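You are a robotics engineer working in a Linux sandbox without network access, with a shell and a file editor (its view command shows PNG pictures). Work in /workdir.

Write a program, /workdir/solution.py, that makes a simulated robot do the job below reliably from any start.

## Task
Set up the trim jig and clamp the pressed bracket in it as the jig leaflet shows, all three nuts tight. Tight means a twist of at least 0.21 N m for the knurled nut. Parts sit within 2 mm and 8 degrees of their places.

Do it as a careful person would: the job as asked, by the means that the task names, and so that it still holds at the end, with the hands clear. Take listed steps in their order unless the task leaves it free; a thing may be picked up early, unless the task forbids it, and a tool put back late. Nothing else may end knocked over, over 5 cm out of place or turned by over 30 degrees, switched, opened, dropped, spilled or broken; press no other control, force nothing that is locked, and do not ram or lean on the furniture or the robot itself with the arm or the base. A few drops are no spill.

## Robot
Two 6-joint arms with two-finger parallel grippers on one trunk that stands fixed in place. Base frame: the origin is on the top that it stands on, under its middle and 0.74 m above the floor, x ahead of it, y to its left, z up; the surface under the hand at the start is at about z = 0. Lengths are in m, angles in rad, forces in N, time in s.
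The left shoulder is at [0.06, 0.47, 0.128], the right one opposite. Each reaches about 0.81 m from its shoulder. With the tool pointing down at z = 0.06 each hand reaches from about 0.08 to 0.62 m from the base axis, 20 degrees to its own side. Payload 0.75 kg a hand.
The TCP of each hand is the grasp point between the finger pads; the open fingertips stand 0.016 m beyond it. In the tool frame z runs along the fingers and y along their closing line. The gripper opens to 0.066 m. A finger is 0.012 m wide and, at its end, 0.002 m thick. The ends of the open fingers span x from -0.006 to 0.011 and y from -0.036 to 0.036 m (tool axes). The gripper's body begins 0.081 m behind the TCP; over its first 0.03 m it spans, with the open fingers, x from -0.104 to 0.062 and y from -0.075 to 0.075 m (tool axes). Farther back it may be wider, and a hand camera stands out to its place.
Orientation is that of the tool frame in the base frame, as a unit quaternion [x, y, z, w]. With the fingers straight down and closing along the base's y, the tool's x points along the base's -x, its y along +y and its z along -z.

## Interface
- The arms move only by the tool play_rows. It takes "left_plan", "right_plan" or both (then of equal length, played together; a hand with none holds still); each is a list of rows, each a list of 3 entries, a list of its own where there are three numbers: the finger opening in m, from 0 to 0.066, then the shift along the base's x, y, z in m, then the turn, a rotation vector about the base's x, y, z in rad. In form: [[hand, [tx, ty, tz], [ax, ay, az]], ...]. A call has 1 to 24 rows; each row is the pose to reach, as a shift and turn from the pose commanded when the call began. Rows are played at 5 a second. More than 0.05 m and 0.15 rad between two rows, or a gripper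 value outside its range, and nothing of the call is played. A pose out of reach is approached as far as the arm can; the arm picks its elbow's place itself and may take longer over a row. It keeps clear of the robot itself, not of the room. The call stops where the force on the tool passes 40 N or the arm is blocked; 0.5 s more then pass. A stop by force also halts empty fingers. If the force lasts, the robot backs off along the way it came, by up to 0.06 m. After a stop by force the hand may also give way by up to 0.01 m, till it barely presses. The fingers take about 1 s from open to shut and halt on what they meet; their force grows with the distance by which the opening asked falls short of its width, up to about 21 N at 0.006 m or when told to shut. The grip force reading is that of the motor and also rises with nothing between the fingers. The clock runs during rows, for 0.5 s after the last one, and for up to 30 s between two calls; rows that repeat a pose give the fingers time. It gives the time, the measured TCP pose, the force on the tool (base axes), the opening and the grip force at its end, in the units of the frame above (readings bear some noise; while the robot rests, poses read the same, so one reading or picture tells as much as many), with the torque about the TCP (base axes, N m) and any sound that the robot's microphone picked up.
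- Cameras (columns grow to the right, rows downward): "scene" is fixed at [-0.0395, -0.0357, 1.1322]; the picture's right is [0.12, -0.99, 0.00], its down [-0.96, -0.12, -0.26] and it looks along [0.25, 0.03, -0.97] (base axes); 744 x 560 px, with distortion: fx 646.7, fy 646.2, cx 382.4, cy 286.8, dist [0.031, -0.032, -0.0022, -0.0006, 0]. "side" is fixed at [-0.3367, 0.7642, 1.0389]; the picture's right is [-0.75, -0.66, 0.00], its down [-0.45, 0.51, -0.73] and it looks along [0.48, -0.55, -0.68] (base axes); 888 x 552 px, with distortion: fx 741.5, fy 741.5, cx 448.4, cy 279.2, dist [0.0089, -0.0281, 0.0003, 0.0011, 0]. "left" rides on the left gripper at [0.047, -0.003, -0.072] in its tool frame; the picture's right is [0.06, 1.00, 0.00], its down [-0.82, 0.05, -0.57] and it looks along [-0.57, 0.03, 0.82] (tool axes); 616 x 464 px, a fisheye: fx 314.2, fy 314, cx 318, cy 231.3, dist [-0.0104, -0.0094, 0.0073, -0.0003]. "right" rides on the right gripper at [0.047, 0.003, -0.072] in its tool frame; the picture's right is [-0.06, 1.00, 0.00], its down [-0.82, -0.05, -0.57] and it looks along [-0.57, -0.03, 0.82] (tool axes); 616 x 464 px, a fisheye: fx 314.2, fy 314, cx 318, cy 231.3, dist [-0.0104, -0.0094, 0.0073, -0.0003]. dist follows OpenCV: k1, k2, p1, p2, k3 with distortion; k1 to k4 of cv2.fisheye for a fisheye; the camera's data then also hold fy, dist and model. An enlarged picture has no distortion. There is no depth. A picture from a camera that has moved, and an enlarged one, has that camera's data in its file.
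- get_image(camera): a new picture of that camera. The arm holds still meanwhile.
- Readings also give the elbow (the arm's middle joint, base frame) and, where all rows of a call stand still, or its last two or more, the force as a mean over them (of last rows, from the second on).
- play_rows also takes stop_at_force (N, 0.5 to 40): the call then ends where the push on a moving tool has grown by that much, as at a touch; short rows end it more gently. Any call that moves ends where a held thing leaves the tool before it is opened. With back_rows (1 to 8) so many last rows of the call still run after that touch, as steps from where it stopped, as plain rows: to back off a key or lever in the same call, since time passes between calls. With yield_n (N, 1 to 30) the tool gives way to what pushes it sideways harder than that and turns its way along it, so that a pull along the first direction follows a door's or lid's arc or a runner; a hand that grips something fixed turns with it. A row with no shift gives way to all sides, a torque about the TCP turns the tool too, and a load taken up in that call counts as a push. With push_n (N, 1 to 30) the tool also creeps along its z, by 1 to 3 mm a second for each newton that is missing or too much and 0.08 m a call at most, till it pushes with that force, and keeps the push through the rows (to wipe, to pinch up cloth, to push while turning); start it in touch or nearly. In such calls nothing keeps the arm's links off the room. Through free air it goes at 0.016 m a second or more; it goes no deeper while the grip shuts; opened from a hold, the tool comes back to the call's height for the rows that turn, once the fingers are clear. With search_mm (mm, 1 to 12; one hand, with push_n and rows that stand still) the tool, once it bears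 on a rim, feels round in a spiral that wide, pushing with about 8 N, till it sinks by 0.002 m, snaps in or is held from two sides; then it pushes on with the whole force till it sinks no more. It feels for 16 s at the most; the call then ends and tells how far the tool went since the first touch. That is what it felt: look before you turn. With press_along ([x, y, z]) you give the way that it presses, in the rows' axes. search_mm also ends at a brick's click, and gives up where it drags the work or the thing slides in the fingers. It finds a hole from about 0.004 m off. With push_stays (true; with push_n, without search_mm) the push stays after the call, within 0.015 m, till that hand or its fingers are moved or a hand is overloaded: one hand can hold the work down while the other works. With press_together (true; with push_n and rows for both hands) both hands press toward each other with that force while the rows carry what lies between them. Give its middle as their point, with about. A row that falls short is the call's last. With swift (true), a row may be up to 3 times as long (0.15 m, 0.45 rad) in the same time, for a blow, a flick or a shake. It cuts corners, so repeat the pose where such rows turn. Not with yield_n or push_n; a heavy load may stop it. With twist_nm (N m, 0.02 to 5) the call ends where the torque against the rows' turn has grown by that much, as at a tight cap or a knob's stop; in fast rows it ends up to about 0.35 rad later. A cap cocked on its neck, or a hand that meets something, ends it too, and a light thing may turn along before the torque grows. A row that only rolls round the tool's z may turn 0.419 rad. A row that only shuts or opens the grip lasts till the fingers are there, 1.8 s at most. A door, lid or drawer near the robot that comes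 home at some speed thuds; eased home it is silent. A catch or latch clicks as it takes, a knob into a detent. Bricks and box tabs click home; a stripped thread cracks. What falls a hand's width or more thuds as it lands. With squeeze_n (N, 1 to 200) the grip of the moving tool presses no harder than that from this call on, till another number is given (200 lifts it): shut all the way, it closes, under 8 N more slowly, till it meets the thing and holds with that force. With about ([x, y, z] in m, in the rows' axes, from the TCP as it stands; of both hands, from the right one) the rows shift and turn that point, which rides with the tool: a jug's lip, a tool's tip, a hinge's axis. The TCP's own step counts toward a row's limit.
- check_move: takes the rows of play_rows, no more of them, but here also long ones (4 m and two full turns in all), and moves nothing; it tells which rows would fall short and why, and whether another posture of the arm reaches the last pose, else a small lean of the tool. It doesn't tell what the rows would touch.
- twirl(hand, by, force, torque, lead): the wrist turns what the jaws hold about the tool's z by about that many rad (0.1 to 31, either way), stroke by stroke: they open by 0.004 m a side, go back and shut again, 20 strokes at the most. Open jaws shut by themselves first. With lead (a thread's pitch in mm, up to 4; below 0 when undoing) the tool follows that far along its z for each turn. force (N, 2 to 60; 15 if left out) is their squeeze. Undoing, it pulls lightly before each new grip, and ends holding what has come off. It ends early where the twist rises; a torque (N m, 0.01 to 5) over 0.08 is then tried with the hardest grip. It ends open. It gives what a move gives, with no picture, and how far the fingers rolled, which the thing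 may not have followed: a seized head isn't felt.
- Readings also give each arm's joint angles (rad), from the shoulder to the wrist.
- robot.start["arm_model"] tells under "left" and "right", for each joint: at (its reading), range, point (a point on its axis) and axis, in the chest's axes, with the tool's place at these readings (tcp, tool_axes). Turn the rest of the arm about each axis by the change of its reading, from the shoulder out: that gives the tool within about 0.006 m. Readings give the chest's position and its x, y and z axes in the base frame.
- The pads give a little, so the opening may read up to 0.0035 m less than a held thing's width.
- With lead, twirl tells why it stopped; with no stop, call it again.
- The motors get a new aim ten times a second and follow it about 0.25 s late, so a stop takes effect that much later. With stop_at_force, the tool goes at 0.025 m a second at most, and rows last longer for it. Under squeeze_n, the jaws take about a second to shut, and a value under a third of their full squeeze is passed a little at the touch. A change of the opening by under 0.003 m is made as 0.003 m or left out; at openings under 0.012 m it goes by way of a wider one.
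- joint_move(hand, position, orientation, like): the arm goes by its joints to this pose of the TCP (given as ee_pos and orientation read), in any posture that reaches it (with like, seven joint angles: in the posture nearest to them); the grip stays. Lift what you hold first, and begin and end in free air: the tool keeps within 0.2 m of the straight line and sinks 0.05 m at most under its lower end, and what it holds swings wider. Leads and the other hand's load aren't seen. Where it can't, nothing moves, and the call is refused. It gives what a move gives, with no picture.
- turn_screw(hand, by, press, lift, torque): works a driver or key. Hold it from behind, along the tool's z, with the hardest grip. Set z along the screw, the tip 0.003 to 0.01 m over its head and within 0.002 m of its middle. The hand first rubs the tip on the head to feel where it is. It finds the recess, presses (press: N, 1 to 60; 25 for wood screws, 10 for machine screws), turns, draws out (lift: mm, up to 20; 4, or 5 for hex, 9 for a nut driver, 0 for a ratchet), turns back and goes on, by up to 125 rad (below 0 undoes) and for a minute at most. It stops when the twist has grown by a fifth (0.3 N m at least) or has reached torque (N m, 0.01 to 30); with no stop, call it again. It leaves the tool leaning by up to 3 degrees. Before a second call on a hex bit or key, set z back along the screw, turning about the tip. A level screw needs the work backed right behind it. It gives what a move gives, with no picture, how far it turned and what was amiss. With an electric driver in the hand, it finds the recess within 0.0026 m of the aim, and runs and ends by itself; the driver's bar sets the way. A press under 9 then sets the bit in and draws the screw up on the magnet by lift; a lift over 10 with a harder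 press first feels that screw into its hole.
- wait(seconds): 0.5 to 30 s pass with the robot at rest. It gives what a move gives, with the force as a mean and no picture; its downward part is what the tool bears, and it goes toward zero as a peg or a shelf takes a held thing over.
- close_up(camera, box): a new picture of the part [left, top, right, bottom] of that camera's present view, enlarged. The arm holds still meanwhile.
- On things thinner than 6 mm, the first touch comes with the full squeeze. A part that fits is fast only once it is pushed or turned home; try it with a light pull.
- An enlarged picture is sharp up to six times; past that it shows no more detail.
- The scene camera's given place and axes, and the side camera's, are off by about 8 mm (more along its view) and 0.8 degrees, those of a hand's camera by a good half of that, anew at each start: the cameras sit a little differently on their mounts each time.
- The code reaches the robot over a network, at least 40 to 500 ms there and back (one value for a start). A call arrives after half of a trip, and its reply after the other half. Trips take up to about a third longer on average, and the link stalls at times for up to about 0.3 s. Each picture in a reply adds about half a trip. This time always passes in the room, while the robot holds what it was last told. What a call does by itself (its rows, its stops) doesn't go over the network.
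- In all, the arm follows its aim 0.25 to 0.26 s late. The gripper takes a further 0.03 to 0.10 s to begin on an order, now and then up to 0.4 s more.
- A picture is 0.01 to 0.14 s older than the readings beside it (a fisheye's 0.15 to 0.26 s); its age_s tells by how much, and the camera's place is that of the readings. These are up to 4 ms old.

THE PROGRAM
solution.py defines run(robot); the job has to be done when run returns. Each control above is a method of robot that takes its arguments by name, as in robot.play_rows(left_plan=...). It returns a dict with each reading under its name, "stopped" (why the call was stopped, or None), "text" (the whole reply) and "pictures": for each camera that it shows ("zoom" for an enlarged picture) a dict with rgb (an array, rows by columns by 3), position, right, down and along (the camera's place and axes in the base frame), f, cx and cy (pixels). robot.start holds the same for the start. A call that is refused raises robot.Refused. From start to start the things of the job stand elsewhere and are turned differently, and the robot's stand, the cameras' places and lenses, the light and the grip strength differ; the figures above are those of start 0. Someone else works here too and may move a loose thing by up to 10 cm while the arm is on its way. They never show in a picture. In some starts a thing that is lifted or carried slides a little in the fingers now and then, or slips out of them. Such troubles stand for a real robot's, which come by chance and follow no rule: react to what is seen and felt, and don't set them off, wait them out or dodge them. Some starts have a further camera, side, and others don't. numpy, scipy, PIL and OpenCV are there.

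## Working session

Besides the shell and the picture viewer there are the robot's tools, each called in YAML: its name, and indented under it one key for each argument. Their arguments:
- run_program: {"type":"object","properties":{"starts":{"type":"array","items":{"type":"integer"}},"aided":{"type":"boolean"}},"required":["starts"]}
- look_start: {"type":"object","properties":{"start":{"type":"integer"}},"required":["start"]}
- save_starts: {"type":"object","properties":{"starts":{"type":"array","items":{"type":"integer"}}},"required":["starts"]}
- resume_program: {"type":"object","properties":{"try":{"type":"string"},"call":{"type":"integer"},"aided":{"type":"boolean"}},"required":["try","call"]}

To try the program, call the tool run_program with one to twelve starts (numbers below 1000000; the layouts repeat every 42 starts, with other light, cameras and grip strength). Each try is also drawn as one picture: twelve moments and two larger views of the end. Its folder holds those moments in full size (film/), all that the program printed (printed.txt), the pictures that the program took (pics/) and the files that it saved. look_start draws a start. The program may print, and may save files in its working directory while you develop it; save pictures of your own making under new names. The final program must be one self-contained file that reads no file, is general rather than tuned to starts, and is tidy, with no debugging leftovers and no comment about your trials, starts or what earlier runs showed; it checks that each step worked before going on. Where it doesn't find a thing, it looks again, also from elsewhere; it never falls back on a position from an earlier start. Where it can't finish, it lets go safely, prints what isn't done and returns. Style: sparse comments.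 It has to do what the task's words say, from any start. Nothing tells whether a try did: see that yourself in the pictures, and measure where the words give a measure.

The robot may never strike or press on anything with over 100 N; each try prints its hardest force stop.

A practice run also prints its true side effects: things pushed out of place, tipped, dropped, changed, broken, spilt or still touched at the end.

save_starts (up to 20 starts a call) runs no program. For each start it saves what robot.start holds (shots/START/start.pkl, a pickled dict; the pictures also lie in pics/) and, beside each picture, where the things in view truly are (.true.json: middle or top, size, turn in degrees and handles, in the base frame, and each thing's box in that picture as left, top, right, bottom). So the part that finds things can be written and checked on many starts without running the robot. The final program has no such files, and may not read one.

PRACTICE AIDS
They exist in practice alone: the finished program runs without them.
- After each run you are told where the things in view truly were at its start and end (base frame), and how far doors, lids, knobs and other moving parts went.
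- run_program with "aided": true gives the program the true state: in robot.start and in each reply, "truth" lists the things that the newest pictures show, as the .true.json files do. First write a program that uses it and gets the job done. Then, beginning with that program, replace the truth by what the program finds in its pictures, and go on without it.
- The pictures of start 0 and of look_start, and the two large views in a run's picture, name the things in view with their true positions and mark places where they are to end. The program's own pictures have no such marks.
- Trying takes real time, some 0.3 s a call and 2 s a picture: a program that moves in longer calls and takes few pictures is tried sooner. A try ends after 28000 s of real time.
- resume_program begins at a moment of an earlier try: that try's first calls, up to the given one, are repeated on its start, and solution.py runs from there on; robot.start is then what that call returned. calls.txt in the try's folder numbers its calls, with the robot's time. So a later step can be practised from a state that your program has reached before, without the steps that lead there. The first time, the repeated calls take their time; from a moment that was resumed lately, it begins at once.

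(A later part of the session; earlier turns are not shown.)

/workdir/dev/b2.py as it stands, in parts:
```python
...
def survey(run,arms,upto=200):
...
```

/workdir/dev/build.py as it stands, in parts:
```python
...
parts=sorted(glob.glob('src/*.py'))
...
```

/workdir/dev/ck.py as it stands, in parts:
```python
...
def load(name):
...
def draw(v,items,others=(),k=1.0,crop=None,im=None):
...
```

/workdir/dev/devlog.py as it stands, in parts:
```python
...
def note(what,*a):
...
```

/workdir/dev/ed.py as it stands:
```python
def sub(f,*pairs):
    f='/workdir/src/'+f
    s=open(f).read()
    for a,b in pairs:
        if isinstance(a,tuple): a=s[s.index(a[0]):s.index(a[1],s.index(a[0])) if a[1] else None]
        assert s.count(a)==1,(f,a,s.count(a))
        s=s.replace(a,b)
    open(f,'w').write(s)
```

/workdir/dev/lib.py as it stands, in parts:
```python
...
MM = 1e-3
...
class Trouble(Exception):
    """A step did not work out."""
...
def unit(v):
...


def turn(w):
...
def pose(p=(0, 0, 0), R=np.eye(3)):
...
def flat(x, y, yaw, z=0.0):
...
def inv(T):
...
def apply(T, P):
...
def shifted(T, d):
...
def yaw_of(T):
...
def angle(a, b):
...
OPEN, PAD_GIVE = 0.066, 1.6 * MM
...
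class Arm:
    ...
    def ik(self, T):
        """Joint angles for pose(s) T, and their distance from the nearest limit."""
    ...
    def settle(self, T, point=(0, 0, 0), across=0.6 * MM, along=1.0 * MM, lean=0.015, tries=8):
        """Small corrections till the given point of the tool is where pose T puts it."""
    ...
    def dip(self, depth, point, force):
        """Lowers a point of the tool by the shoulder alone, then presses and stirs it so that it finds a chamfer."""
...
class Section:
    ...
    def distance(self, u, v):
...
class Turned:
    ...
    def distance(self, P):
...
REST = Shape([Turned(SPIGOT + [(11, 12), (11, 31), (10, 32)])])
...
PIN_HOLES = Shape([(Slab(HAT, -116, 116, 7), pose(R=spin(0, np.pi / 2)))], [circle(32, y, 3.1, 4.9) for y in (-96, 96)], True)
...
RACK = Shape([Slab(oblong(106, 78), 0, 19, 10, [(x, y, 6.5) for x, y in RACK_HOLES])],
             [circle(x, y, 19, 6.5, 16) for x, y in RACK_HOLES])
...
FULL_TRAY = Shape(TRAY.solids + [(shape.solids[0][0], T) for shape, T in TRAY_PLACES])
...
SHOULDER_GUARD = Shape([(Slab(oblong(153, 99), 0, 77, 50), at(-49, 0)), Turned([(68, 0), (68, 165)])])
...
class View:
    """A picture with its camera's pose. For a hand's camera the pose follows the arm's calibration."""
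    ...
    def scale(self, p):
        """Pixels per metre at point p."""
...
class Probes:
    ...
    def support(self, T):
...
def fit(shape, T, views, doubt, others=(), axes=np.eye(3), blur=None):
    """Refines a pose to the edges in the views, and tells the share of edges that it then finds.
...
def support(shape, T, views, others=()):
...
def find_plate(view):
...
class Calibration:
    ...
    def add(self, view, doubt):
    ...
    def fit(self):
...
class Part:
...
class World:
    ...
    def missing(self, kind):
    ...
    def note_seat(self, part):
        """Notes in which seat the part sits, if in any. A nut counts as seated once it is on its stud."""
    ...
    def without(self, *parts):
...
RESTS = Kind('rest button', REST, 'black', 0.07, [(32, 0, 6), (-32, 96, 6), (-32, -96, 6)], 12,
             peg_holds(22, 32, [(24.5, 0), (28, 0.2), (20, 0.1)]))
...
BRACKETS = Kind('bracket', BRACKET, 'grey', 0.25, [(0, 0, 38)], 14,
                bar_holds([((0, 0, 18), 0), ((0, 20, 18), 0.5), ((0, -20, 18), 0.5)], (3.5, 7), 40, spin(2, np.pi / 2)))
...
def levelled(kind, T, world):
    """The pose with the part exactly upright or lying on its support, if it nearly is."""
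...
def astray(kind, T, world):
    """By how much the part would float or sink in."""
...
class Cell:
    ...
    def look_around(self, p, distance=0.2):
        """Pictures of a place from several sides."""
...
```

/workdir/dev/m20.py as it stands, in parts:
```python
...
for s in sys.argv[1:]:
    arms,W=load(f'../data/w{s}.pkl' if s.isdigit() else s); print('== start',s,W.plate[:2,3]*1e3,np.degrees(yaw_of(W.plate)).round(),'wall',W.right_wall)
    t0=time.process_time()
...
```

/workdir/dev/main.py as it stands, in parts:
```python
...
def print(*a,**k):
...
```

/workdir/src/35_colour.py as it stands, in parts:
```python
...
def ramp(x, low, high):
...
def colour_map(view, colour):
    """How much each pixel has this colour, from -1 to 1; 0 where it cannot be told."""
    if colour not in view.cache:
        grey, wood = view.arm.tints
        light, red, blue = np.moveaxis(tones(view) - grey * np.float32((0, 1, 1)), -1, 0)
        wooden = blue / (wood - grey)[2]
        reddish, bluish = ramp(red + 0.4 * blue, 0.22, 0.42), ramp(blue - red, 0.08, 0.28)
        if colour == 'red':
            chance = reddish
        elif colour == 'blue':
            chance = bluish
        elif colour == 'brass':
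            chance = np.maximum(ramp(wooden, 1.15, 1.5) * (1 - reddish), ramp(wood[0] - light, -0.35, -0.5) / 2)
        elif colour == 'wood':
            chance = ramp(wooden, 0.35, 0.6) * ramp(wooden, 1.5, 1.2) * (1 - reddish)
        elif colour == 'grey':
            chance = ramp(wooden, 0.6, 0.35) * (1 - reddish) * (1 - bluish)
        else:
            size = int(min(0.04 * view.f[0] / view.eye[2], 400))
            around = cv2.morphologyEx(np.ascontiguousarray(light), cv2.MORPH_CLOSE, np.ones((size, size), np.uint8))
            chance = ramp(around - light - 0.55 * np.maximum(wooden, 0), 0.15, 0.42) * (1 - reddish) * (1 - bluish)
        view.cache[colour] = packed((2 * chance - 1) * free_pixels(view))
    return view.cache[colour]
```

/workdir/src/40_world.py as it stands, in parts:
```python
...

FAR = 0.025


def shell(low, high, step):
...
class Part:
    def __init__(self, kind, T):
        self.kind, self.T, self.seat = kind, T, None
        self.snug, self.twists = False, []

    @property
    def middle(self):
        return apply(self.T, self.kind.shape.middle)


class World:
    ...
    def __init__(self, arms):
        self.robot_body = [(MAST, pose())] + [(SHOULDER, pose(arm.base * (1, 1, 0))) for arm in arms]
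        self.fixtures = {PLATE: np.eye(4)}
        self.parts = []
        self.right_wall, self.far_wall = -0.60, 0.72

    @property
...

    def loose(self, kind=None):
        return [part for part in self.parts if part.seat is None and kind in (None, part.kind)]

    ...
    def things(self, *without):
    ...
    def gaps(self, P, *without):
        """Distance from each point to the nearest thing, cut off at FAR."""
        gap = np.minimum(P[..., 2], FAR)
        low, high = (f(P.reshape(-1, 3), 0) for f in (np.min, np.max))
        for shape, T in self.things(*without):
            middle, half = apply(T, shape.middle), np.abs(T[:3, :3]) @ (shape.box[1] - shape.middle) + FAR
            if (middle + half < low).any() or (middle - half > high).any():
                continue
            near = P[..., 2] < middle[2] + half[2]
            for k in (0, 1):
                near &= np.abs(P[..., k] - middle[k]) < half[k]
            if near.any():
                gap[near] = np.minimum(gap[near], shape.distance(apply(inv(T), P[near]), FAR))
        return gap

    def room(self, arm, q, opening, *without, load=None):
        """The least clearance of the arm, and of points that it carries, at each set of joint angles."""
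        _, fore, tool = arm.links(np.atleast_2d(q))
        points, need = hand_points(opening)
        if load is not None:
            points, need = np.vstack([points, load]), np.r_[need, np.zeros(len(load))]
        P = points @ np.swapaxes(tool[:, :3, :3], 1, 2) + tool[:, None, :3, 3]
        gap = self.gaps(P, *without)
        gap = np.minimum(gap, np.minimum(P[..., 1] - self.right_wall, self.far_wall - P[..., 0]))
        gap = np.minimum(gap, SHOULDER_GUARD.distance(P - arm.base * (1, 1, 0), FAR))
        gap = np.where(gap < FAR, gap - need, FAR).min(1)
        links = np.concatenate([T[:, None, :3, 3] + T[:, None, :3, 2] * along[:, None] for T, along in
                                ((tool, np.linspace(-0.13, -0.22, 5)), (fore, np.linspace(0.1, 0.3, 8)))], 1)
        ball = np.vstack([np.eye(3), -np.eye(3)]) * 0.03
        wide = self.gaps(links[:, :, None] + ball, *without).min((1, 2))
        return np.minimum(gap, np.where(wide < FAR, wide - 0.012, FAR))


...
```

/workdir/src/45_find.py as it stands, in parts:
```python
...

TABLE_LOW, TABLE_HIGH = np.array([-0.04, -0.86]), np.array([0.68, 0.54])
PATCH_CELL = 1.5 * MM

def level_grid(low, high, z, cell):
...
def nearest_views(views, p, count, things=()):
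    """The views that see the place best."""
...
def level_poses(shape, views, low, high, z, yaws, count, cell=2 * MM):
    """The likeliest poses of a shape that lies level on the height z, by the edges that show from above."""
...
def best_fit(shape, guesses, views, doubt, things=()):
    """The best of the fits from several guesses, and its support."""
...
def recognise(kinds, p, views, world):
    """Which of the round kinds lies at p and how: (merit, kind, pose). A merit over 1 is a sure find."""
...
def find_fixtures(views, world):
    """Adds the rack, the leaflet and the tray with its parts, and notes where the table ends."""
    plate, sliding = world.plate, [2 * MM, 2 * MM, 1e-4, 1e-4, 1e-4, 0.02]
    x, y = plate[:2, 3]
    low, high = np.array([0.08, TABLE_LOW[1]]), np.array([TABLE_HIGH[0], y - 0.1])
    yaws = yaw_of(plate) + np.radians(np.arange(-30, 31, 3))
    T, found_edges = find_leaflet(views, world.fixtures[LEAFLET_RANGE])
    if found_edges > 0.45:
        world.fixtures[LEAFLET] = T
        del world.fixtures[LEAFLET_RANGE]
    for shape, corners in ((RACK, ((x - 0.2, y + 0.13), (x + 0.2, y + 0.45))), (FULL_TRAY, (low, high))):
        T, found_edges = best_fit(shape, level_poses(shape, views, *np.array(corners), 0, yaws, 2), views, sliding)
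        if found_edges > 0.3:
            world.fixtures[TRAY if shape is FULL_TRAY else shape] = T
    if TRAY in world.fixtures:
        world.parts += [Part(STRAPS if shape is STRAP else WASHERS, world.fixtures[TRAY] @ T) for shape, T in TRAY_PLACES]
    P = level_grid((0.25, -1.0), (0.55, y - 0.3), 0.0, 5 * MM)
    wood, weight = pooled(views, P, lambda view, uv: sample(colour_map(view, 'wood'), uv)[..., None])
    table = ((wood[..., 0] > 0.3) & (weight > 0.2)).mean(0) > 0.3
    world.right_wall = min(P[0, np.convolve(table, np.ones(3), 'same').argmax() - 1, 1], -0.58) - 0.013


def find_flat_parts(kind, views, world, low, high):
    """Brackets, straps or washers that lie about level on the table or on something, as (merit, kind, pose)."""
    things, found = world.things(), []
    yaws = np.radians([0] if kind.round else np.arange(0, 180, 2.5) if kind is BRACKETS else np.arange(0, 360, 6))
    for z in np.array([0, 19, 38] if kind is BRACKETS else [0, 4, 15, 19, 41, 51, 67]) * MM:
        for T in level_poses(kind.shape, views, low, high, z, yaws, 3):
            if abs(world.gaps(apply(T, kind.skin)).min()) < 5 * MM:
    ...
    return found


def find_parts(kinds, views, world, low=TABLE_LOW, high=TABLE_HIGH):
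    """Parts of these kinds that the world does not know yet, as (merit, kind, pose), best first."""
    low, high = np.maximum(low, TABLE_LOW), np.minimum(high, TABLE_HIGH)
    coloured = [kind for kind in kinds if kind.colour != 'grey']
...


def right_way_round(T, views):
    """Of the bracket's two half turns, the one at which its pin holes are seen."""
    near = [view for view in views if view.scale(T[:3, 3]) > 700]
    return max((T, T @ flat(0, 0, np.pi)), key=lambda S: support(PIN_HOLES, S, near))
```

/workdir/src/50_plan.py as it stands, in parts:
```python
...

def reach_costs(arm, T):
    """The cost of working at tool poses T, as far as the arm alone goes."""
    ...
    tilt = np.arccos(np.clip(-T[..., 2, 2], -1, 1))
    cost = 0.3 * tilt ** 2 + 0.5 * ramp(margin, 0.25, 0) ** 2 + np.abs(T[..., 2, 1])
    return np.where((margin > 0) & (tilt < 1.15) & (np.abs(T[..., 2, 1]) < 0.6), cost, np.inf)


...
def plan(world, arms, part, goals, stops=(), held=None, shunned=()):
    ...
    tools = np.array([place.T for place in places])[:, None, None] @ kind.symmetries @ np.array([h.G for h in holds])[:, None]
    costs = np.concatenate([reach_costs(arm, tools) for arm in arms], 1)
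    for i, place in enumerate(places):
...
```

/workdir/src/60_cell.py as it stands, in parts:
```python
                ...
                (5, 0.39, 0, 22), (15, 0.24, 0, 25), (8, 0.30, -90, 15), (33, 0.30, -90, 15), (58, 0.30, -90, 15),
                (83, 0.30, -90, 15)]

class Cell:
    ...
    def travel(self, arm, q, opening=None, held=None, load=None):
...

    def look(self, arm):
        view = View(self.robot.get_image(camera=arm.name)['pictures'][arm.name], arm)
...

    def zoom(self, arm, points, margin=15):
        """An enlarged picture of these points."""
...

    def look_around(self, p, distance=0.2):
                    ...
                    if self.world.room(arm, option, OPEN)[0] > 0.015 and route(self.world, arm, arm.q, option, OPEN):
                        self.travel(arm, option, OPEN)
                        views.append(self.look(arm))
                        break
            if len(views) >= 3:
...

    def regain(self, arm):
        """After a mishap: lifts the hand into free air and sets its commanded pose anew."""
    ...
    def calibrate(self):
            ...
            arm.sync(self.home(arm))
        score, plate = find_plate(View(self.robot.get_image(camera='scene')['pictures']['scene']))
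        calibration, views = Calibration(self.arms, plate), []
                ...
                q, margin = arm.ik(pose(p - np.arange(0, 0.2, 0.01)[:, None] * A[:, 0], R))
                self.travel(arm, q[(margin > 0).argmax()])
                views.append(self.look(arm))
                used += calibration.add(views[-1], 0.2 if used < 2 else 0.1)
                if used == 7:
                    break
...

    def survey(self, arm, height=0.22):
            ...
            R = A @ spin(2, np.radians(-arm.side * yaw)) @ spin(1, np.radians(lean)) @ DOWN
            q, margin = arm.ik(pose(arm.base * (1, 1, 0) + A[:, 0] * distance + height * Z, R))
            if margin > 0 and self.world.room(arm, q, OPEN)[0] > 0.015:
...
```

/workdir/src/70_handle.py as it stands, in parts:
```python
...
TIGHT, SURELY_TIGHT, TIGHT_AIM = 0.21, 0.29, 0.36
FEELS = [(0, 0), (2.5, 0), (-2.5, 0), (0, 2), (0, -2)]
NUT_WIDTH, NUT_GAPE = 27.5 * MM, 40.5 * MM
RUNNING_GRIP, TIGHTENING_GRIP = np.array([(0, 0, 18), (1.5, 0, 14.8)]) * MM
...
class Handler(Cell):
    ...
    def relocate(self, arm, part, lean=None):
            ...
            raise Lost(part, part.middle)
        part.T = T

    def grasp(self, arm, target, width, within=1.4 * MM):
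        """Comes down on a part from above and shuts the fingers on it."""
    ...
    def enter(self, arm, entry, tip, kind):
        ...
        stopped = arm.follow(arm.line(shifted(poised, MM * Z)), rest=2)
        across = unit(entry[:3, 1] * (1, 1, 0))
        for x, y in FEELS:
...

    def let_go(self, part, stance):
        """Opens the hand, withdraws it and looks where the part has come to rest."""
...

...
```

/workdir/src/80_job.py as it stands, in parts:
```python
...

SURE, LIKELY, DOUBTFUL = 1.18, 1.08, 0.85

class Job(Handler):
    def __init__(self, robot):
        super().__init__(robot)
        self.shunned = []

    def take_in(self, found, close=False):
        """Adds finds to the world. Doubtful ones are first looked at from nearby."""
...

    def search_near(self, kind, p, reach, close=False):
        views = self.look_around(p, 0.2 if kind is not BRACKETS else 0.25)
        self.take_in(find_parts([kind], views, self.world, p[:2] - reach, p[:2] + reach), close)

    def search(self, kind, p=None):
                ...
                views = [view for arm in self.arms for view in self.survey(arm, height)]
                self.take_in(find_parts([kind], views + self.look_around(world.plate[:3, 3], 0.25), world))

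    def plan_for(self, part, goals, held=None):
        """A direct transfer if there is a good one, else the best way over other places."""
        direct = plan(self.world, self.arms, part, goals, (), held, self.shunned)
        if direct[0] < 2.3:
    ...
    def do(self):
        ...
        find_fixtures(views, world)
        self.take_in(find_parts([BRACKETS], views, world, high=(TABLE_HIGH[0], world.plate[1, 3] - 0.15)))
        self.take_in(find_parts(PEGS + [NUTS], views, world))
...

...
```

```bash
cd /workdir/dev; python3 - <<'E'
from ed import sub
sub('40_world.py',
("FAR = 0.025\n","FAR = 0.025\nTABLE = np.array([(-0.38, -0.592), (0.385, 0.58)])  # from the plate's middle; walls stand at the right and beyond\n"),
("        self.right_wall, self.far_wall = -0.60, 0.72\n",""),
("    def loose(self","    @property\n    def table(self):\n        return self.plate[:2, 3] + TABLE\n\n    def loose(self"),
("        gap = np.minimum(P[..., 2], FAR)\n","        (_, right), (beyond, _) = self.table\n        gap = np.minimum(np.minimum(P[..., 2], FAR), np.minimum(P[..., 1] - right, beyond - P[..., 0]))\n"),
("""        gap = self.gaps(P, *without)
        gap = np.minimum(gap, np.minimum(P[..., 1] - self.right_wall, self.far_wall - P[..., 0]))
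        gap = np.minimum(gap, SHOULDER_GUARD""","""        gap = np.minimum(self.gaps(P, *without), SHOULDER_GUARD"""))
sub('35_colour.py',("""        elif colour == 'wood':
            chance = ramp(wooden, 0.35, 0.6) * ramp(wooden, 1.5, 1.2) * (1 - reddish)
        elif colour == 'grey':
            chance = ramp(wooden, 0.6, 0.35) * (1 - reddish) * (1 - bluish)
""",""))
sub('45_find.py',
("TABLE_LOW, TABLE_HIGH = np.array([-0.04, -0.86]), np.array([0.68, 0.54])\n",""),
(("    \"\"\"Adds the rack, the leaflet","    yaws = yaw_of(plate)"),'''    """Adds the leaflet, the rack, and the tray with its parts."""
    plate, sliding = world.plate, [2 * MM, 2 * MM, 1e-4, 1e-4, 1e-4, 0.02]
'''),
("""((RACK, ((x - 0.2, y + 0.13), (x + 0.2, y + 0.45))), (FULL_TRAY, (low, high))):
        T, found_edges = best_fit(shape, level_poses(shape, views, *np.array(corners), 0, yaws, 2), views, sliding)
""","""((RACK, ((-0.2, 0.13), (0.2, 0.45))), (FULL_TRAY, ((-0.25, -0.58), (0.3, -0.1)))):
        T, found_edges = best_fit(shape, level_poses(shape, views, *(plate[:2, 3] + corners), 0, yaws, 2), views, sliding)
"""),
(("    P = level_grid((0.25, -1.0)","\n\ndef find_flat_parts"),""),
("def find_parts(kinds, views, world, low=TABLE_LOW, high=TABLE_HIGH):","def find_parts(kinds, views, world, low=-np.inf, high=np.inf):"),
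("np.maximum(low, TABLE_LOW), np.minimum(high, TABLE_HIGH)","np.maximum(low, world.table[0]), np.minimum(high, world.table[1])"),
(("def right_way_round",None),'''def right_way_round(T, views):
    """The bracket's pose, turned by half a turn if its pin holes are seen on the other flange."""
    near = [view for view in views if view.scale(T[:3, 3]) > 700]
    turned = T @ flat(0, 0, np.pi)
    return turned if support(PIN_HOLES, turned, near) > support(PIN_HOLES, T, near) + 0.15 else T
'''))
sub('50_plan.py',
("def reach_costs(arm, T):","def reach_costs(arm, T, mass):"),
("    cost = 0.3 * tilt ** 2 + 0.5 * ramp(margin, 0.25, 0) ** 2 + np.abs(T[..., 2, 1])\n",
"""    burden = 50 * mass ** 2 * ramp(np.linalg.norm(T[..., :2, 3] - arm.base[:2], axis=-1), 0.52, 0.6)
    cost = 0.3 * tilt ** 2 + 0.5 * ramp(margin, 0.25, 0) ** 2 + np.abs(T[..., 2, 1]) + burden
"""),
("reach_costs(arm, tools)","reach_costs(arm, tools, kind.mass)"))
sub('60_cell.py',
("(83, 0.30, -90, 15)]","(83, 0.30, -90, 15), (-15, 0.39, 0, 22), (-22, 0.25, 0, 25)]"),
(("    def look(self","    def zoom("),'''    def look_from(self, arm, q):
        """A list with the picture from there, or an empty one if the arm does not get there."""
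        try:
            self.travel(arm, q, OPEN)
        except Trouble as trouble:
            print('Leaving out a picture: %s.' % trouble)
            self.regain(self.busy)
            return []
        view = View(self.robot.get_image(camera=arm.name)['pictures'][arm.name], arm)
        arm.reading = view.reading
        return [view]

'''),
("""                        self.travel(arm, option, OPEN)
                        views.append(self.look(arm))
""","""                        views += self.look_from(arm, option)
"""),
("""                self.travel(arm, q[(margin > 0).argmax()])
                views.append(self.look(arm))
                used += calibration.add(views[-1], 0.2 if used < 2 else 0.1)
""","""                for view in self.look_from(arm, q[(margin > 0).argmax()]):
                    views.append(view)
                    used += calibration.add(view, 0.2 if used < 2 else 0.1)
"""),
("        score, plate = find_plate(","        _, plate = find_plate("),
(("            q, margin = arm.ik(pose(arm.base * (1, 1, 0) + A[:, 0] * distance",None),'''            p = arm.base * (1, 1, 0) + A[:, 0] * distance + height * Z
            q, margin = arm.ik(pose(p, R))
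            if margin > 0 and p[1] < self.world.table[1, 1] and self.world.room(arm, q, OPEN)[0] > 0.015:
                views += self.look_from(arm, q)
        return views
'''))
sub('70_handle.py',
("FEELS = [(0, 0), (2.5, 0), (-2.5, 0), (0, 2), (0, -2)]\n",""),
("""        part.T = T

    def grasp""","""        part.T = right_way_round(T, [view]) if kind is BRACKETS else T
        if part.T is not T:
            raise Trouble('the bracket lies the other way round')

    def grasp"""),
(("        across = unit(entry[:3, 1]","    def let_go"),'''        offsets = level_grid((-4 * MM,) * 2, (4.1 * MM,) * 2, 0.0, 0.5 * MM).reshape(-1, 3)
        chance = np.exp(-((offsets / (2.7 * MM)) ** 2).sum(1) - (offsets @ entry[:3, 1] / (2.7 * MM)) ** 2)
        for _ in range(5):
            if stopped or arm.width < 3 * MM:
                break
            offset = offsets[chance.argmax()]
            arm.settle(shifted(poised, offset), tip, across=1.2 * MM, along=2 * MM,
                       lean=min(0.03, 1.6 * MM / kind.shape.radius), tries=5)
            note('settled', arm.miss(shifted(poised, offset), tip) / MM, *offset[:2] / MM)
            if np.linalg.norm(arm.miss(shifted(poised, offset), tip)[:3]) > 5 * MM:
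                break
            stopped = arm.dip(1.5 * MM - arm.miss(entry, tip)[2], tip, 5.0)
            note('entered', arm.miss(entry, tip) / MM)
            if not stopped and 1.5 * MM < arm.miss(entry, tip)[2] < 2.8 * MM:
                stopped = arm.dip(1.5 * MM, tip, 5.0)
                note('entered again', arm.miss(entry, tip) / MM)
            miss = arm.miss(entry, tip)[:3]
            if miss[2] > 2.8 * MM:
                return offset / 2
            chance *= 1 - 0.9 * np.exp(-(np.linalg.norm((offsets + miss)[:, :2], axis=1) / (2.1 * MM)) ** 4)
        return None

'''))
sub('80_job.py',("high=(TABLE_HIGH[0], world.plate[1, 3] - 0.15)","high=world.plate[:2, 3] + (1, -0.15)"))
E
cd ..; grep -n "self.look(\|right_wall\|far_wall\|TABLE_" src/*.py; python3 dev/build.py dev/devlog.py dev/main.py; cd dev; cat > f1.py <<'E'
from ck import *
from b2 import survey
run='../runs/038_start69'
arms,W=load(run+'/ck.pkl')
views=survey(run,arms); print(len(views),[(k.box[1]*1e3,(T[:2,3]*1e3).round(),np.degrees(yaw_of(T)).round(1)) for k,T in W.fixtures.items()])
p=np.array([0.317,0.119,0.016])
for vs in (views[:-12],views[-4:]):
    print(recognise([RESTS],p,vs,W)[::2])
    near=nearest_views(vs,p,7,W.things()); 
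T=pose((0.3165,0.118,0)); T,f=fit(REST,T,views[-4:],[2*MM]*3+[0.03]*3,W.things()); print(T[:3,3],f,W.gaps(apply(T,RESTS.skin)).min())
ims=[draw(v,[(REST,T)],W.things(),3,(p,130)) for v in views[-4:]]+[cv2.resize((np.dstack([colour_map(v,'black')/4096*127+128]*3)).astype(np.uint8),None,fx=1,fy=1) for v in []]
ims+=[draw(v,[],(),3,(p,130),np.dstack([colour_map(v,'black')/4096*127+128]*3).astype(np.uint8)) for v in views[-4:]]
cv2.imwrite('/tmp/m.png',np.vstack([np.hstack(ims[:4]),np.hstack(ims[4:])]))
E
python3 f1.py
```

```text
2173 lines
50 [(array([115. , 150. ,  66.7]), array([239., -46.]), np.float64(0.6)), (array([185., 211., 262.]), array([415., -32.]), np.float64(0.5)), (array([106.,  78.,  19.]), array([257., 213.]), np.float64(0.7)), (array([105.,  65.,  22.]), array([ 267., -280.]), np.float64(1.5))]
(np.float64(1.2652351554921553), array([[ 1.  ,  0.01, -0.02,  0.32],
       [ 0.  ,  0.82,  0.58,  0.11],
       [ 0.02, -0.58,  0.82,  0.  ],
       [ 0.  ,  0.  ,  0.  ,  1.  ]]))
(np.float64(1.0433260449862818), array([[ 0.92,  0.05, -0.38,  0.33],
       [ 0.11,  0.91,  0.39,  0.12],
       [ 0.37, -0.4 ,  0.84,  0.  ],
       [ 0.  ,  0.  ,  0.  ,  1.  ]]))
[0.32 0.12 0.  ] 0.22029255 0.00191430116516087
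```

View /tmp/m.png

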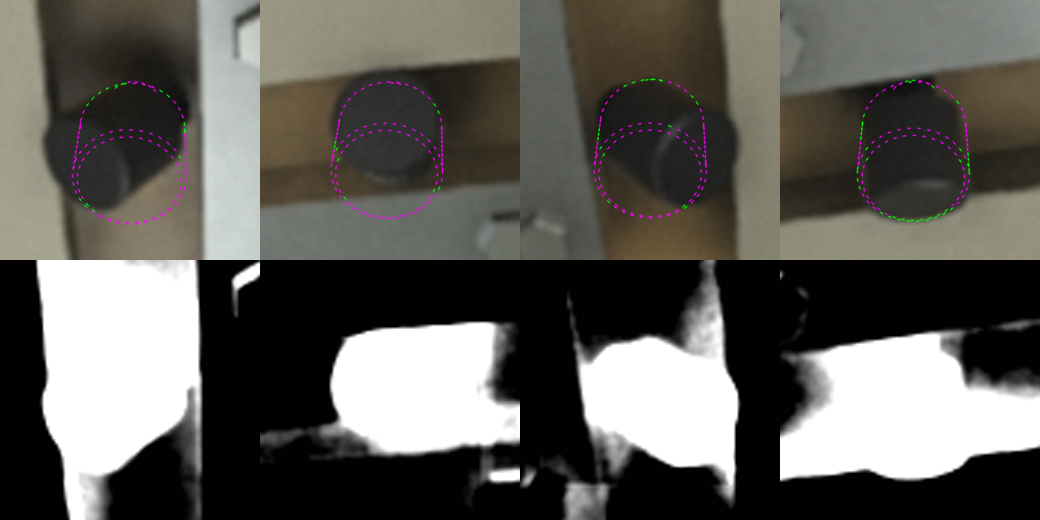

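```bash
cd /workdir/dev; cat m18.py; cat > f2.py <<'E'
from ck import *
from b2 import survey
import time
def polish(kind,T,views,W,n=14):
    things=W.things(); vs=nearest_views(views,apply(T,kind.centre),7,things)[:5]
    rng=np.random.default_rng(0); best=(-1,T)
    for k in range(n):
        c=apply(best[1],kind.centre)
        G=pose(c+rng.normal(0,2.5*MM,3)*(k>0),turn(rng.normal(0,0.25,3)*(k>0)))@pose(-c)@best[1]
        S,f=fit(kind.shape,G,vs,[2*MM]*3+[0.2]*3,things); S=levelled(kind,S,W); f-=40*astray(kind,S,W)
        if k==0: f0=f
        best=max(best,(f,S),key=lambda b:b[0])
    return f0,best[0],best[1]
run='../runs/038_start69'
arms,W=load(run+'/ck.pkl')
views=survey(run,arms)
for vs,lo,hi in ((views[:-16],-np.inf,np.inf),(views[-4:],np.array([.27,.07]),np.array([.37,.17]))):
    W2=W.without(*[p for p in W.parts if p.kind is RESTS])
    for m,k,T in find_parts([RESTS],vs,W2,lo,hi):
        if m>0.7:
            t=time.process_time(); f0,f,S=polish(k,T,vs,W2)
            print('%.2f'%m,apply(T,k.centre)*1e3,np.degrees(angle(T[:3,2],Z)).round(),'edges %.2f -> %.2f'%(f0,f),apply(S,k.centre)*1e3,np.degrees(angle(S[:3,2],Z)).round(),round(time.process_time()-t,1))
    print()
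for s in (0,3,8,20):
    c,views,sc,tr=load(f'../data/s{s}.pkl'); arms,W=load(f'../data/w{s}.pkl')
    for v in views: v.cache={}; v.arm=arms[v.arm.name=='right']
    W2=W.without(*[p for p in W.parts if p.kind is RESTS])
    for m,k,T in find_parts([RESTS],views,W2):
        if m>0.8:
            f0,f,S=polish(k,T,views,W2)
            print(s,'%.2f'%m,apply(T,k.centre)*1e3,np.degrees(angle(T[:3,2],Z)).round(),'edges %.2f -> %.2f'%(f0,f),apply(S,k.centre)*1e3,np.degrees(angle(S[:3,2],Z)).round())
E
python3 f2.py
```

```text
from ck import *
from m8 import cks
import time,sys,truth
NM={'bla':RESTS,'bra':PINS,'blu':HEELS,'red':GUIDES}
sel=[int(x) for x in sys.argv[1:]]
for s,f in cks():
    if sel and s not in sel: continue
    c,views,sc,tr=load(f); W=c.world; t=time.time()
    for a in c.arms: learn_tints(a,[v for v in views if v.arm is a],c.world.plate)
    find_fixtures(views,W); t1=time.time()
    F=find_round_parts([RESTS,PINS,HEELS,GUIDES,NUTS],views,W); tt=[x for x in truth.things(s) if x['name'][:3] in NM]; o=[]; ims=[]
    for m,k,T in F:
        p=apply(T,k.shape.middle); tilt=np.degrees(angle(T[:3,2],Z))
        mt=[x for x in tt if NM[x['name'][:3]] is k and np.linalg.norm(p-x['centre'])<0.018]
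        if mt: tt.remove(mt[0]); ok=abs(tilt-mt[0]['tilt'])<6 and abs(p[2]-mt[0]['centre'][2])<0.0025
        o.append('%s%.2f'%(k.name[0],m)+('' if mt and ok and tilt<1 else '(%.0f,%.0f,%.0f t%.0f%s)'%(*p*1e3,tilt,' ok' if mt and ok else ' TRUE %s'%mt[0]['tilt'] if mt else '')))
    print(s,'wall %.3f'%W.right_wall,'%.0f+%.0fs'%(t1-t,time.time()-t1),*o,'MISSED' if tt else '',[(x['name'][:3],x['centre'],x['tilt']) for x in tt] or '',flush=True)
1.48 [307.02 368.91  19.74] 0.0 edges 0.72 -> 0.77 [307.16 368.82  19.64] 0.0 1.0
1.39 [140.34 148.66  11.03] 90.0 edges 0.66 -> 0.69 [140.31 148.75  10.95] 90.0 1.4
1.02 [316.88 122.91  15.87] 102.0 edges 0.38 -> 0.41 [319.23 123.88  16.77] 90.0 1.9
0.94 [-14.55 405.31  60.58] 1.0 edges 0.24 -> 0.29 [-12.66 403.14  63.91] 23.0 0.5
0.79 [617.67 362.07  32.32] 73.0 edges 0.11 -> 0.21 [616.52 364.1   29.79] 93.0 0.4

1.02 [320.4  123.25  17.56] 33.0 edges 0.56 -> 0.58 [317.15 121.68  18.68] 36.0 1.3

0 1.50 [72.44 75.82 19.78] 0.0 edges 0.74 -> 0.77 [72.54 75.81 19.63] 0.0
0 1.46 [459.65 326.71  19.57] 0.0 edges 0.73 -> 0.75 [459.72 326.78  19.62] 0.0
0 1.38 [ 179.98 -163.53   11.05] 90.0 edges 0.65 -> 0.67 [ 179.93 -163.51   10.97] 90.0
0 0.95 [706.76 365.36  36.11] 104.0 edges 0.23 -> 0.26 [708.88 363.43  31.79] 69.0
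0 0.89 [-14.69 406.94  60.18] 0.0 edges 0.19 -> 0.31 [-12.07 402.77  64.84] 23.0
0 0.84 [ 694.37 -271.34   49.79] 73.0 edges 0.23 -> 0.23 [ 694.14 -270.83   50.  ] 74.0
3 1.45 [134.76 206.76  19.69] 0.0 edges 0.76 -> 0.76 [134.91 206.67  19.71] 0.0
3 1.44 [469.64  -9.51  19.75] 0.0 edges 0.69 -> 0.72 [469.67  -9.6   19.74] 0.0
3 1.42 [395.55 339.68  19.69] 0.0 edges 0.69 -> 0.70 [395.98 339.57  19.74] 0.0
3 1.03 [518.42 -21.67  28.06] 56.0 edges 0.44 -> 0.44 [518.33 -22.37  28.31] 50.0
3 0.92 [ 702.48 -289.18   39.03] 89.0 edges 0.20 -> 0.21 [ 707.04 -287.9    38.64] 70.0
3 0.86 [ -9.2  408.12  56.73] 1.0 edges 0.20 -> 0.33 [ -5.6  406.62  61.23] 14.0
3 0.84 [702.86 339.77  46.33] 60.0 edges 0.25 -> 0.27 [703.08 342.75  47.02] 58.0
8 1.53 [315.58 403.94  19.63] 0.0 edges 0.77 -> 0.80 [315.53 403.96  19.66] 0.0
8 1.45 [541.66 314.18  19.69] 0.0 edges 0.75 -> 0.78 [541.79 314.12  19.62] 0.0
8 1.40 [243.32 170.79  26.67] 4.0 edges 0.71 -> 0.71 [243.33 170.72  26.76] 7.0
8 1.01 [ 502.08 -214.59   23.21] 14.0 edges 0.44 -> 0.44 [ 501.96 -214.6    19.81] 0.0
8 0.95 [513.32  12.33  40.51] 31.0 edges 0.35 -> 0.38 [512.12   4.98  44.34] 48.0
8 0.94 [508.38 -49.41  25.74] 80.0 edges 0.36 -> 0.37 [510.02 -49.53  27.87] 105.0
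8 0.91 [ -9.28 407.71  55.48] 0.0 edges 0.26 -> 0.30 [ -9.52 403.57  58.97] 23.0
8 0.90 [ -13.97 -408.28   62.48] 133.0 edges 0.21 -> 0.26 [ -13.59 -406.15   63.93] 125.0
20 1.52 [500.04 340.35  19.81] 0.0 edges 0.79 -> 0.82 [500.26 340.25  19.71] 0.0
20 1.52 [166.83 242.02  19.68] 0.0 edges 0.77 -> 0.80 [166.93 241.97  19.68] 0.0
20 1.51 [178.23 -53.31  19.74] 0.0 edges 0.78 -> 0.79 [178.29 -53.3   19.8 ] 0.0
20 0.96 [-28.64 405.6   58.98] 1.0 edges 0.22 -> 0.26 [-27.85 402.42  63.2 ] 20.0
20 0.91 [524.41 -65.15  34.73] 90.0 edges 0.32 -> 0.33 [522.66 -63.21  36.4 ] 99.0
```

```bash
cd /workdir/dev; python3 - <<'E'
from ed import sub
sub('80_job.py',
("        self.shunned = []\n","        self.shunned, self.doubts = [], []\n"),
(("    def take_in(","    def search_near"),'''    def take_in(self, found, close=False, least=SURE):
        """Adds finds to the world. Doubtful ones are first looked at from nearby."""
        world = self.world
        for merit, kind, T in found:
            part = Part(kind, T)
            known = any(other.kind.shape.distance(apply(inv(other.T), [part.middle]))[0] < MM for other in world.parts)
            if known or merit < DOUBTFUL or not world.missing(kind):
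                continue
            note('find', kind.name, merit, part.middle / MM, np.degrees(angle(T[:3, 2], Z)))
            if merit > least:
                world.note_seat(part)
                world.parts.append(part)
            elif close:
                self.doubts.append((merit, kind, T))
            else:
                self.search_near(kind, part.middle, 0.03 + kind.shape.radius, close=True)

'''),
("p[:2] - reach, p[:2] + reach), close)","p[:2] - reach, p[:2] + reach), close, LIKELY if close else SURE)"),
("""                self.take_in(find_parts([kind], views + self.look_around(world.plate[:3, 3], 0.25), world))
""","""                self.take_in(find_parts([kind], views + self.look_around(world.plate[:3, 3], 0.25), world))
        doubts, self.doubts = sorted(self.doubts, key=lambda doubt: -doubt[0]), []
        self.take_in([doubt for doubt in doubts if doubt[1] is kind], close=True, least=POSSIBLE)
        self.doubts = [doubt for doubt in doubts if doubt[1] is not kind]
"""),
("SURE, LIKELY, DOUBTFUL = 1.18, 1.08, 0.85","SURE, LIKELY, POSSIBLE, DOUBTFUL = 1.18, 1.08, 0.97, 0.85"))
sub('80_job.py',("        doubts, self.doubts = sorted(self.doubts, key=lambda doubt: -doubt[0]), []\n","        doubts = sorted(self.doubts, key=lambda doubt: -doubt[0])\n"))
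E
cd ..; python3 dev/build.py dev/devlog.py dev/main.py; cd dev; sed -i "s/,'wall',W.right_wall)/)/" m20.py; python3 - <<'E'
from ck import *
import pickle
E
python3 m20.py ../runs/038_start76/w0.pkl ../runs/038_start69/ck.pkl 24 2>&1 | cut -c1-220
```

```text
2178 lines
== start ../runs/038_start76/w0.pkl [ 332.54 -250.67] -0.0
rest button  tilt   0 cost 1.75 0.4s r(355,136,36 t28 o37)>r(301,-347,42 t28 o37)
heel post    tilt   0 cost 1.63 0.1s r(288,163,37 t28 o37)>r(236,-346,43 t28 o37)
guide post   tilt  73 cost 3.70 11.3s r(488,-206,29 t17 o36)>r(177,-63,21 t0 o36) ; r(173,-67,16 t40 o36)>r(331,-384,54 t50 o36)
washer       tilt   0 cost 1.86 3.8s r(314,-499,32 t0 o39)>r(401,-250,71 t0 o39)
washer       tilt   0 cost 1.86 2.0s r(307,-544,32 t0 o39)>r(272,-151,71 t0 o39)
washer       tilt   0 cost 1.86 0.6s r(321,-453,32 t0 o39)>r(272,-350,71 t0 o39)
nut          tilt  25 cost 1.20 0.9s r(280,-577,23 t25 o42)>r(401,-251,85 t0 o42)
nut          tilt  90 cost 3.17 1.7s r(474,-250,25 t0 o42)>r(182,-58,25 t0 o42) ; r(172,-68,20 t40 o42)>r(268,-352,84 t50 o42)
cpu 28.286186962000002
== start ../runs/038_start69/ck.pkl [239.25 -45.7 ] 1.0
rest button  tilt  90 cost 5.24 7.7s l(142,145,21 t15 o47)>l(380,335,20 t0 o47) ; l(391,351,16 t40 o37)>l(267,-43,41 t50 o37)
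rest button none
locating pin tilt  90 cost 4.10 6.1s l(187,329,22 t0 o37)>l(379,339,22 t0 o37) ; l(390,350,16 t40 o37)>l(269,-138,41 t50 o37)
heel post    tilt   0 cost 1.68 0.5s l(60,335,35 t15 o37)>l(139,-138,41 t15 o37)
washer       tilt   0 cost 1.86 3.5s r(235,-282,32 t0 o39)>r(306,-42,71 t0 o39)
washer       tilt   0 cost 1.86 1.8s r(245,-325,32 t0 o39)>r(172,-140,71 t0 o39)
washer       tilt   0 cost 1.86 0.6s r(243,-234,32 t0 o39)>r(175,45,71 t0 o39)
cpu 27.648532921999998
== start 24 [ 339.2  -146.81] 0.0
rest button  tilt  62 cost 6.27 6.5s r(522,-100,51 t44 o19)>r(139,-190,24 t0 o27) ; r(115,-190,16 t40 o37)>r(312,-244,41 t50 o37)
locating pin tilt   0 cost 1.67 0.1s l(517,156,36 t15 o37)>l(371,-52,42 t15 o37)
washer       tilt   0 cost 1.86 3.7s r(339,-342,32 t0 o39)>r(405,-143,71 t0 o39)
washer       tilt   0 cost 1.86 1.7s r(331,-386,32 t0 o39)>r(275,-55,71 t0 o39)
washer       tilt   0 cost 1.86 0.6s r(340,-433,32 t0 o39)>r(271,-241,71 t0 o39)
cpu 17.690678974999997
```

```bash
cd /workdir; grep -h -A9 -- "-- washer" runs/036_start0/log.txt | head -10 | cut -c1-110;  grep -h -A10 -- "-- washer" runs/038_start66/log.txt runs/038_start64/log.txt | grep -v "relocate\|fixture\|landed\|install" | cut -c1-110; grep -h "stroke\|snug" runs/038_start66/log.txt | cut -c1-110
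```

```text
340 -- washer r(353,-258,32 t0 o39) r(405,-41,71 t0 o39)
342 relocate 0.78 [0.29 0.3  0.92] 0.01
343 landed [-3.21 -1.5  -2.62  0.66  3.69 -1.53] None
347 gripped [  0.38   0.19   0.75  12.86 -11.29  -4.92] 22.3
350 held 0.59 [-0.17 -0.01 -0.14] [-0.11 -0.01 -0.  ]
350 fixture 0.63 [0.31 0.41 0.26]
352 settled [ 0.66  0.7   1.97 -3.65 -1.1   1.08] 0 0
353 entered [ 0.39  1.49 10.71 13.63 -8.72  2.16]
354 pushed [ 0.72  0.08  0.49  1.89 -3.63 -0.38]
357 relocate 0.84 [0.19 0.67 0.31] 0.21
345 -- washer r(341,-340,32 t0 o39) r(280,-47,71 t0 o39)
349 gripped [-0.13  1.69 -0.84  5.9  -1.97 -1.89] 21.1
352 held 0.74 [-0.37  0.82 -0.03] [ 0.01 -0.01 -0.  ]
353 settled [-0.36  0.64  0.37  1.16 -1.35  4.34] 0 0
354 entered [  0.15   0.43   8.12  18.79 -10.05   3.93]
355 pushed [-0.15 -0.6  -0.84  4.39 -2.84  3.61]
358 -- washer r(341,-386,32 t0 o39) r(400,-145,71 t0 o39)
363 gripped [ 0.9   0.11  1.15  0.33 -9.23  1.85] 21.5
367 held 0.87 [-0.28  0.83 -0.11] [ 0.17 -0.3   0.  ]
368 settled [ 0.17  0.27 -0.43 -0.31 -2.12 -0.45] 0 0
369 entered [  0.27   1.11   7.36  13.91 -12.69   1.34]
370 pushed [ 0.22  0.16 -0.4  -2.99  1.34  3.1 ]
373 -- washer r(342,-431,32 t0 o39) r(281,-242,71 t0 o39)
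379 gripped [ 0.69 -0.03  0.64  3.77 -5.64 -6.12] 22.8
382 held 0.82 [-0.    0.8  -0.38] [ 0.04 -0.29  0.  ]
383 settled [ 0.42  0.24 -0.6   0.79 -4.16  1.  ] 0 0
384 entered [  0.31   0.59   4.21  14.7  -18.08   6.48]
385 pushed [ 0.31  0.32  0.06  2.81 -0.09 -3.45]
--
351 -- washer r(264,-294,32 t0 o39) r(228,-7,71 t0 o39)
356 gripped [-0.44  0.99 -0.63  3.57  6.66  4.51] 22.6
360 held 0.62 [ 0.15 -0.24 -0.3 ] [-0.08  0.55 -0.  ]
364 settled [ 0.38 -0.08  0.83  0.73 -2.55 -3.44] 0 0
365 entered [  1.03   0.47   8.99  17.93 -10.93  -2.88]
366 pushed [-0.05 -0.12  0.43  1.66 -1.74  0.62]
369 -- washer r(274,-340,32 t0 o39) r(355,-98,71 t0 o39)
374 gripped [ 0.76  0.8  -0.14  6.63 -2.14  1.09] 22.8
377 held 0.63 [-0.15 -0.11 -0.51] [-0.16  0.23 -0.  ]
378 settled [-0.33 -0.17 -1.14  4.53 -1.47 -5.82] 0 0
379 entered [  0.45   0.85   6.52  23.87 -16.92  -6.75]
380 pushed [-0.04  0.32 -1.06  2.28  0.36  0.22]
383 -- washer r(275,-386,32 t0 o39) r(226,-201,71 t0 o39)
388 gripped [ 0.29  0.71  0.39 -2.92  0.4  -0.91] 22.6
391 held 0.56 [ 0.17 -0.22 -0.33] [ 0.02  0.07 -0.  ]
392 settled [-1.02 -0.41  0.29 -5.49 -0.52 -0.  ] 0 0
393 entered [ -0.    -0.01   4.69  13.91 -14.32  -4.3 ]
394 pushed [-0.02  0.3  -0.26 -0.55  1.43 -6.73]
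411 stroke 2.85 -0.03 [ 0.07  0.6   3.23  1.35 -5.45  2.88] None
416 stroke 2.84 0.02 [ -0.35  -0.16   0.61   8.29 -17.81   4.84] None
421 stroke 2.84 0.08 [  0.5    0.56   2.48   8.88 -21.85   6.46] None
426 stroke 2.84 0.0 [ -0.65  -1.19  -0.66   7.65 -17.65   3.98] None
431 stroke 2.84 0.01 [-0.19 -0.83  0.02 -2.24 -1.57  1.05] None
436 stroke 2.84 0.06 [ 0.06 -0.16  0.51 -5.74  2.44  1.55] None
440 stroke 1.31 -0.25 [-0.86  0.04 -1.22 -7.48  7.66  1.42] stopped in row 12 (r
```

```bash
cd /workdir; rm -rf keep/src_038; cp -r src keep/src_038
df -h /workdir | tail -1; du -sh runs
```

```text
/dev/vda        252G  3.6G   78G   5% /
1.6G	runs
```

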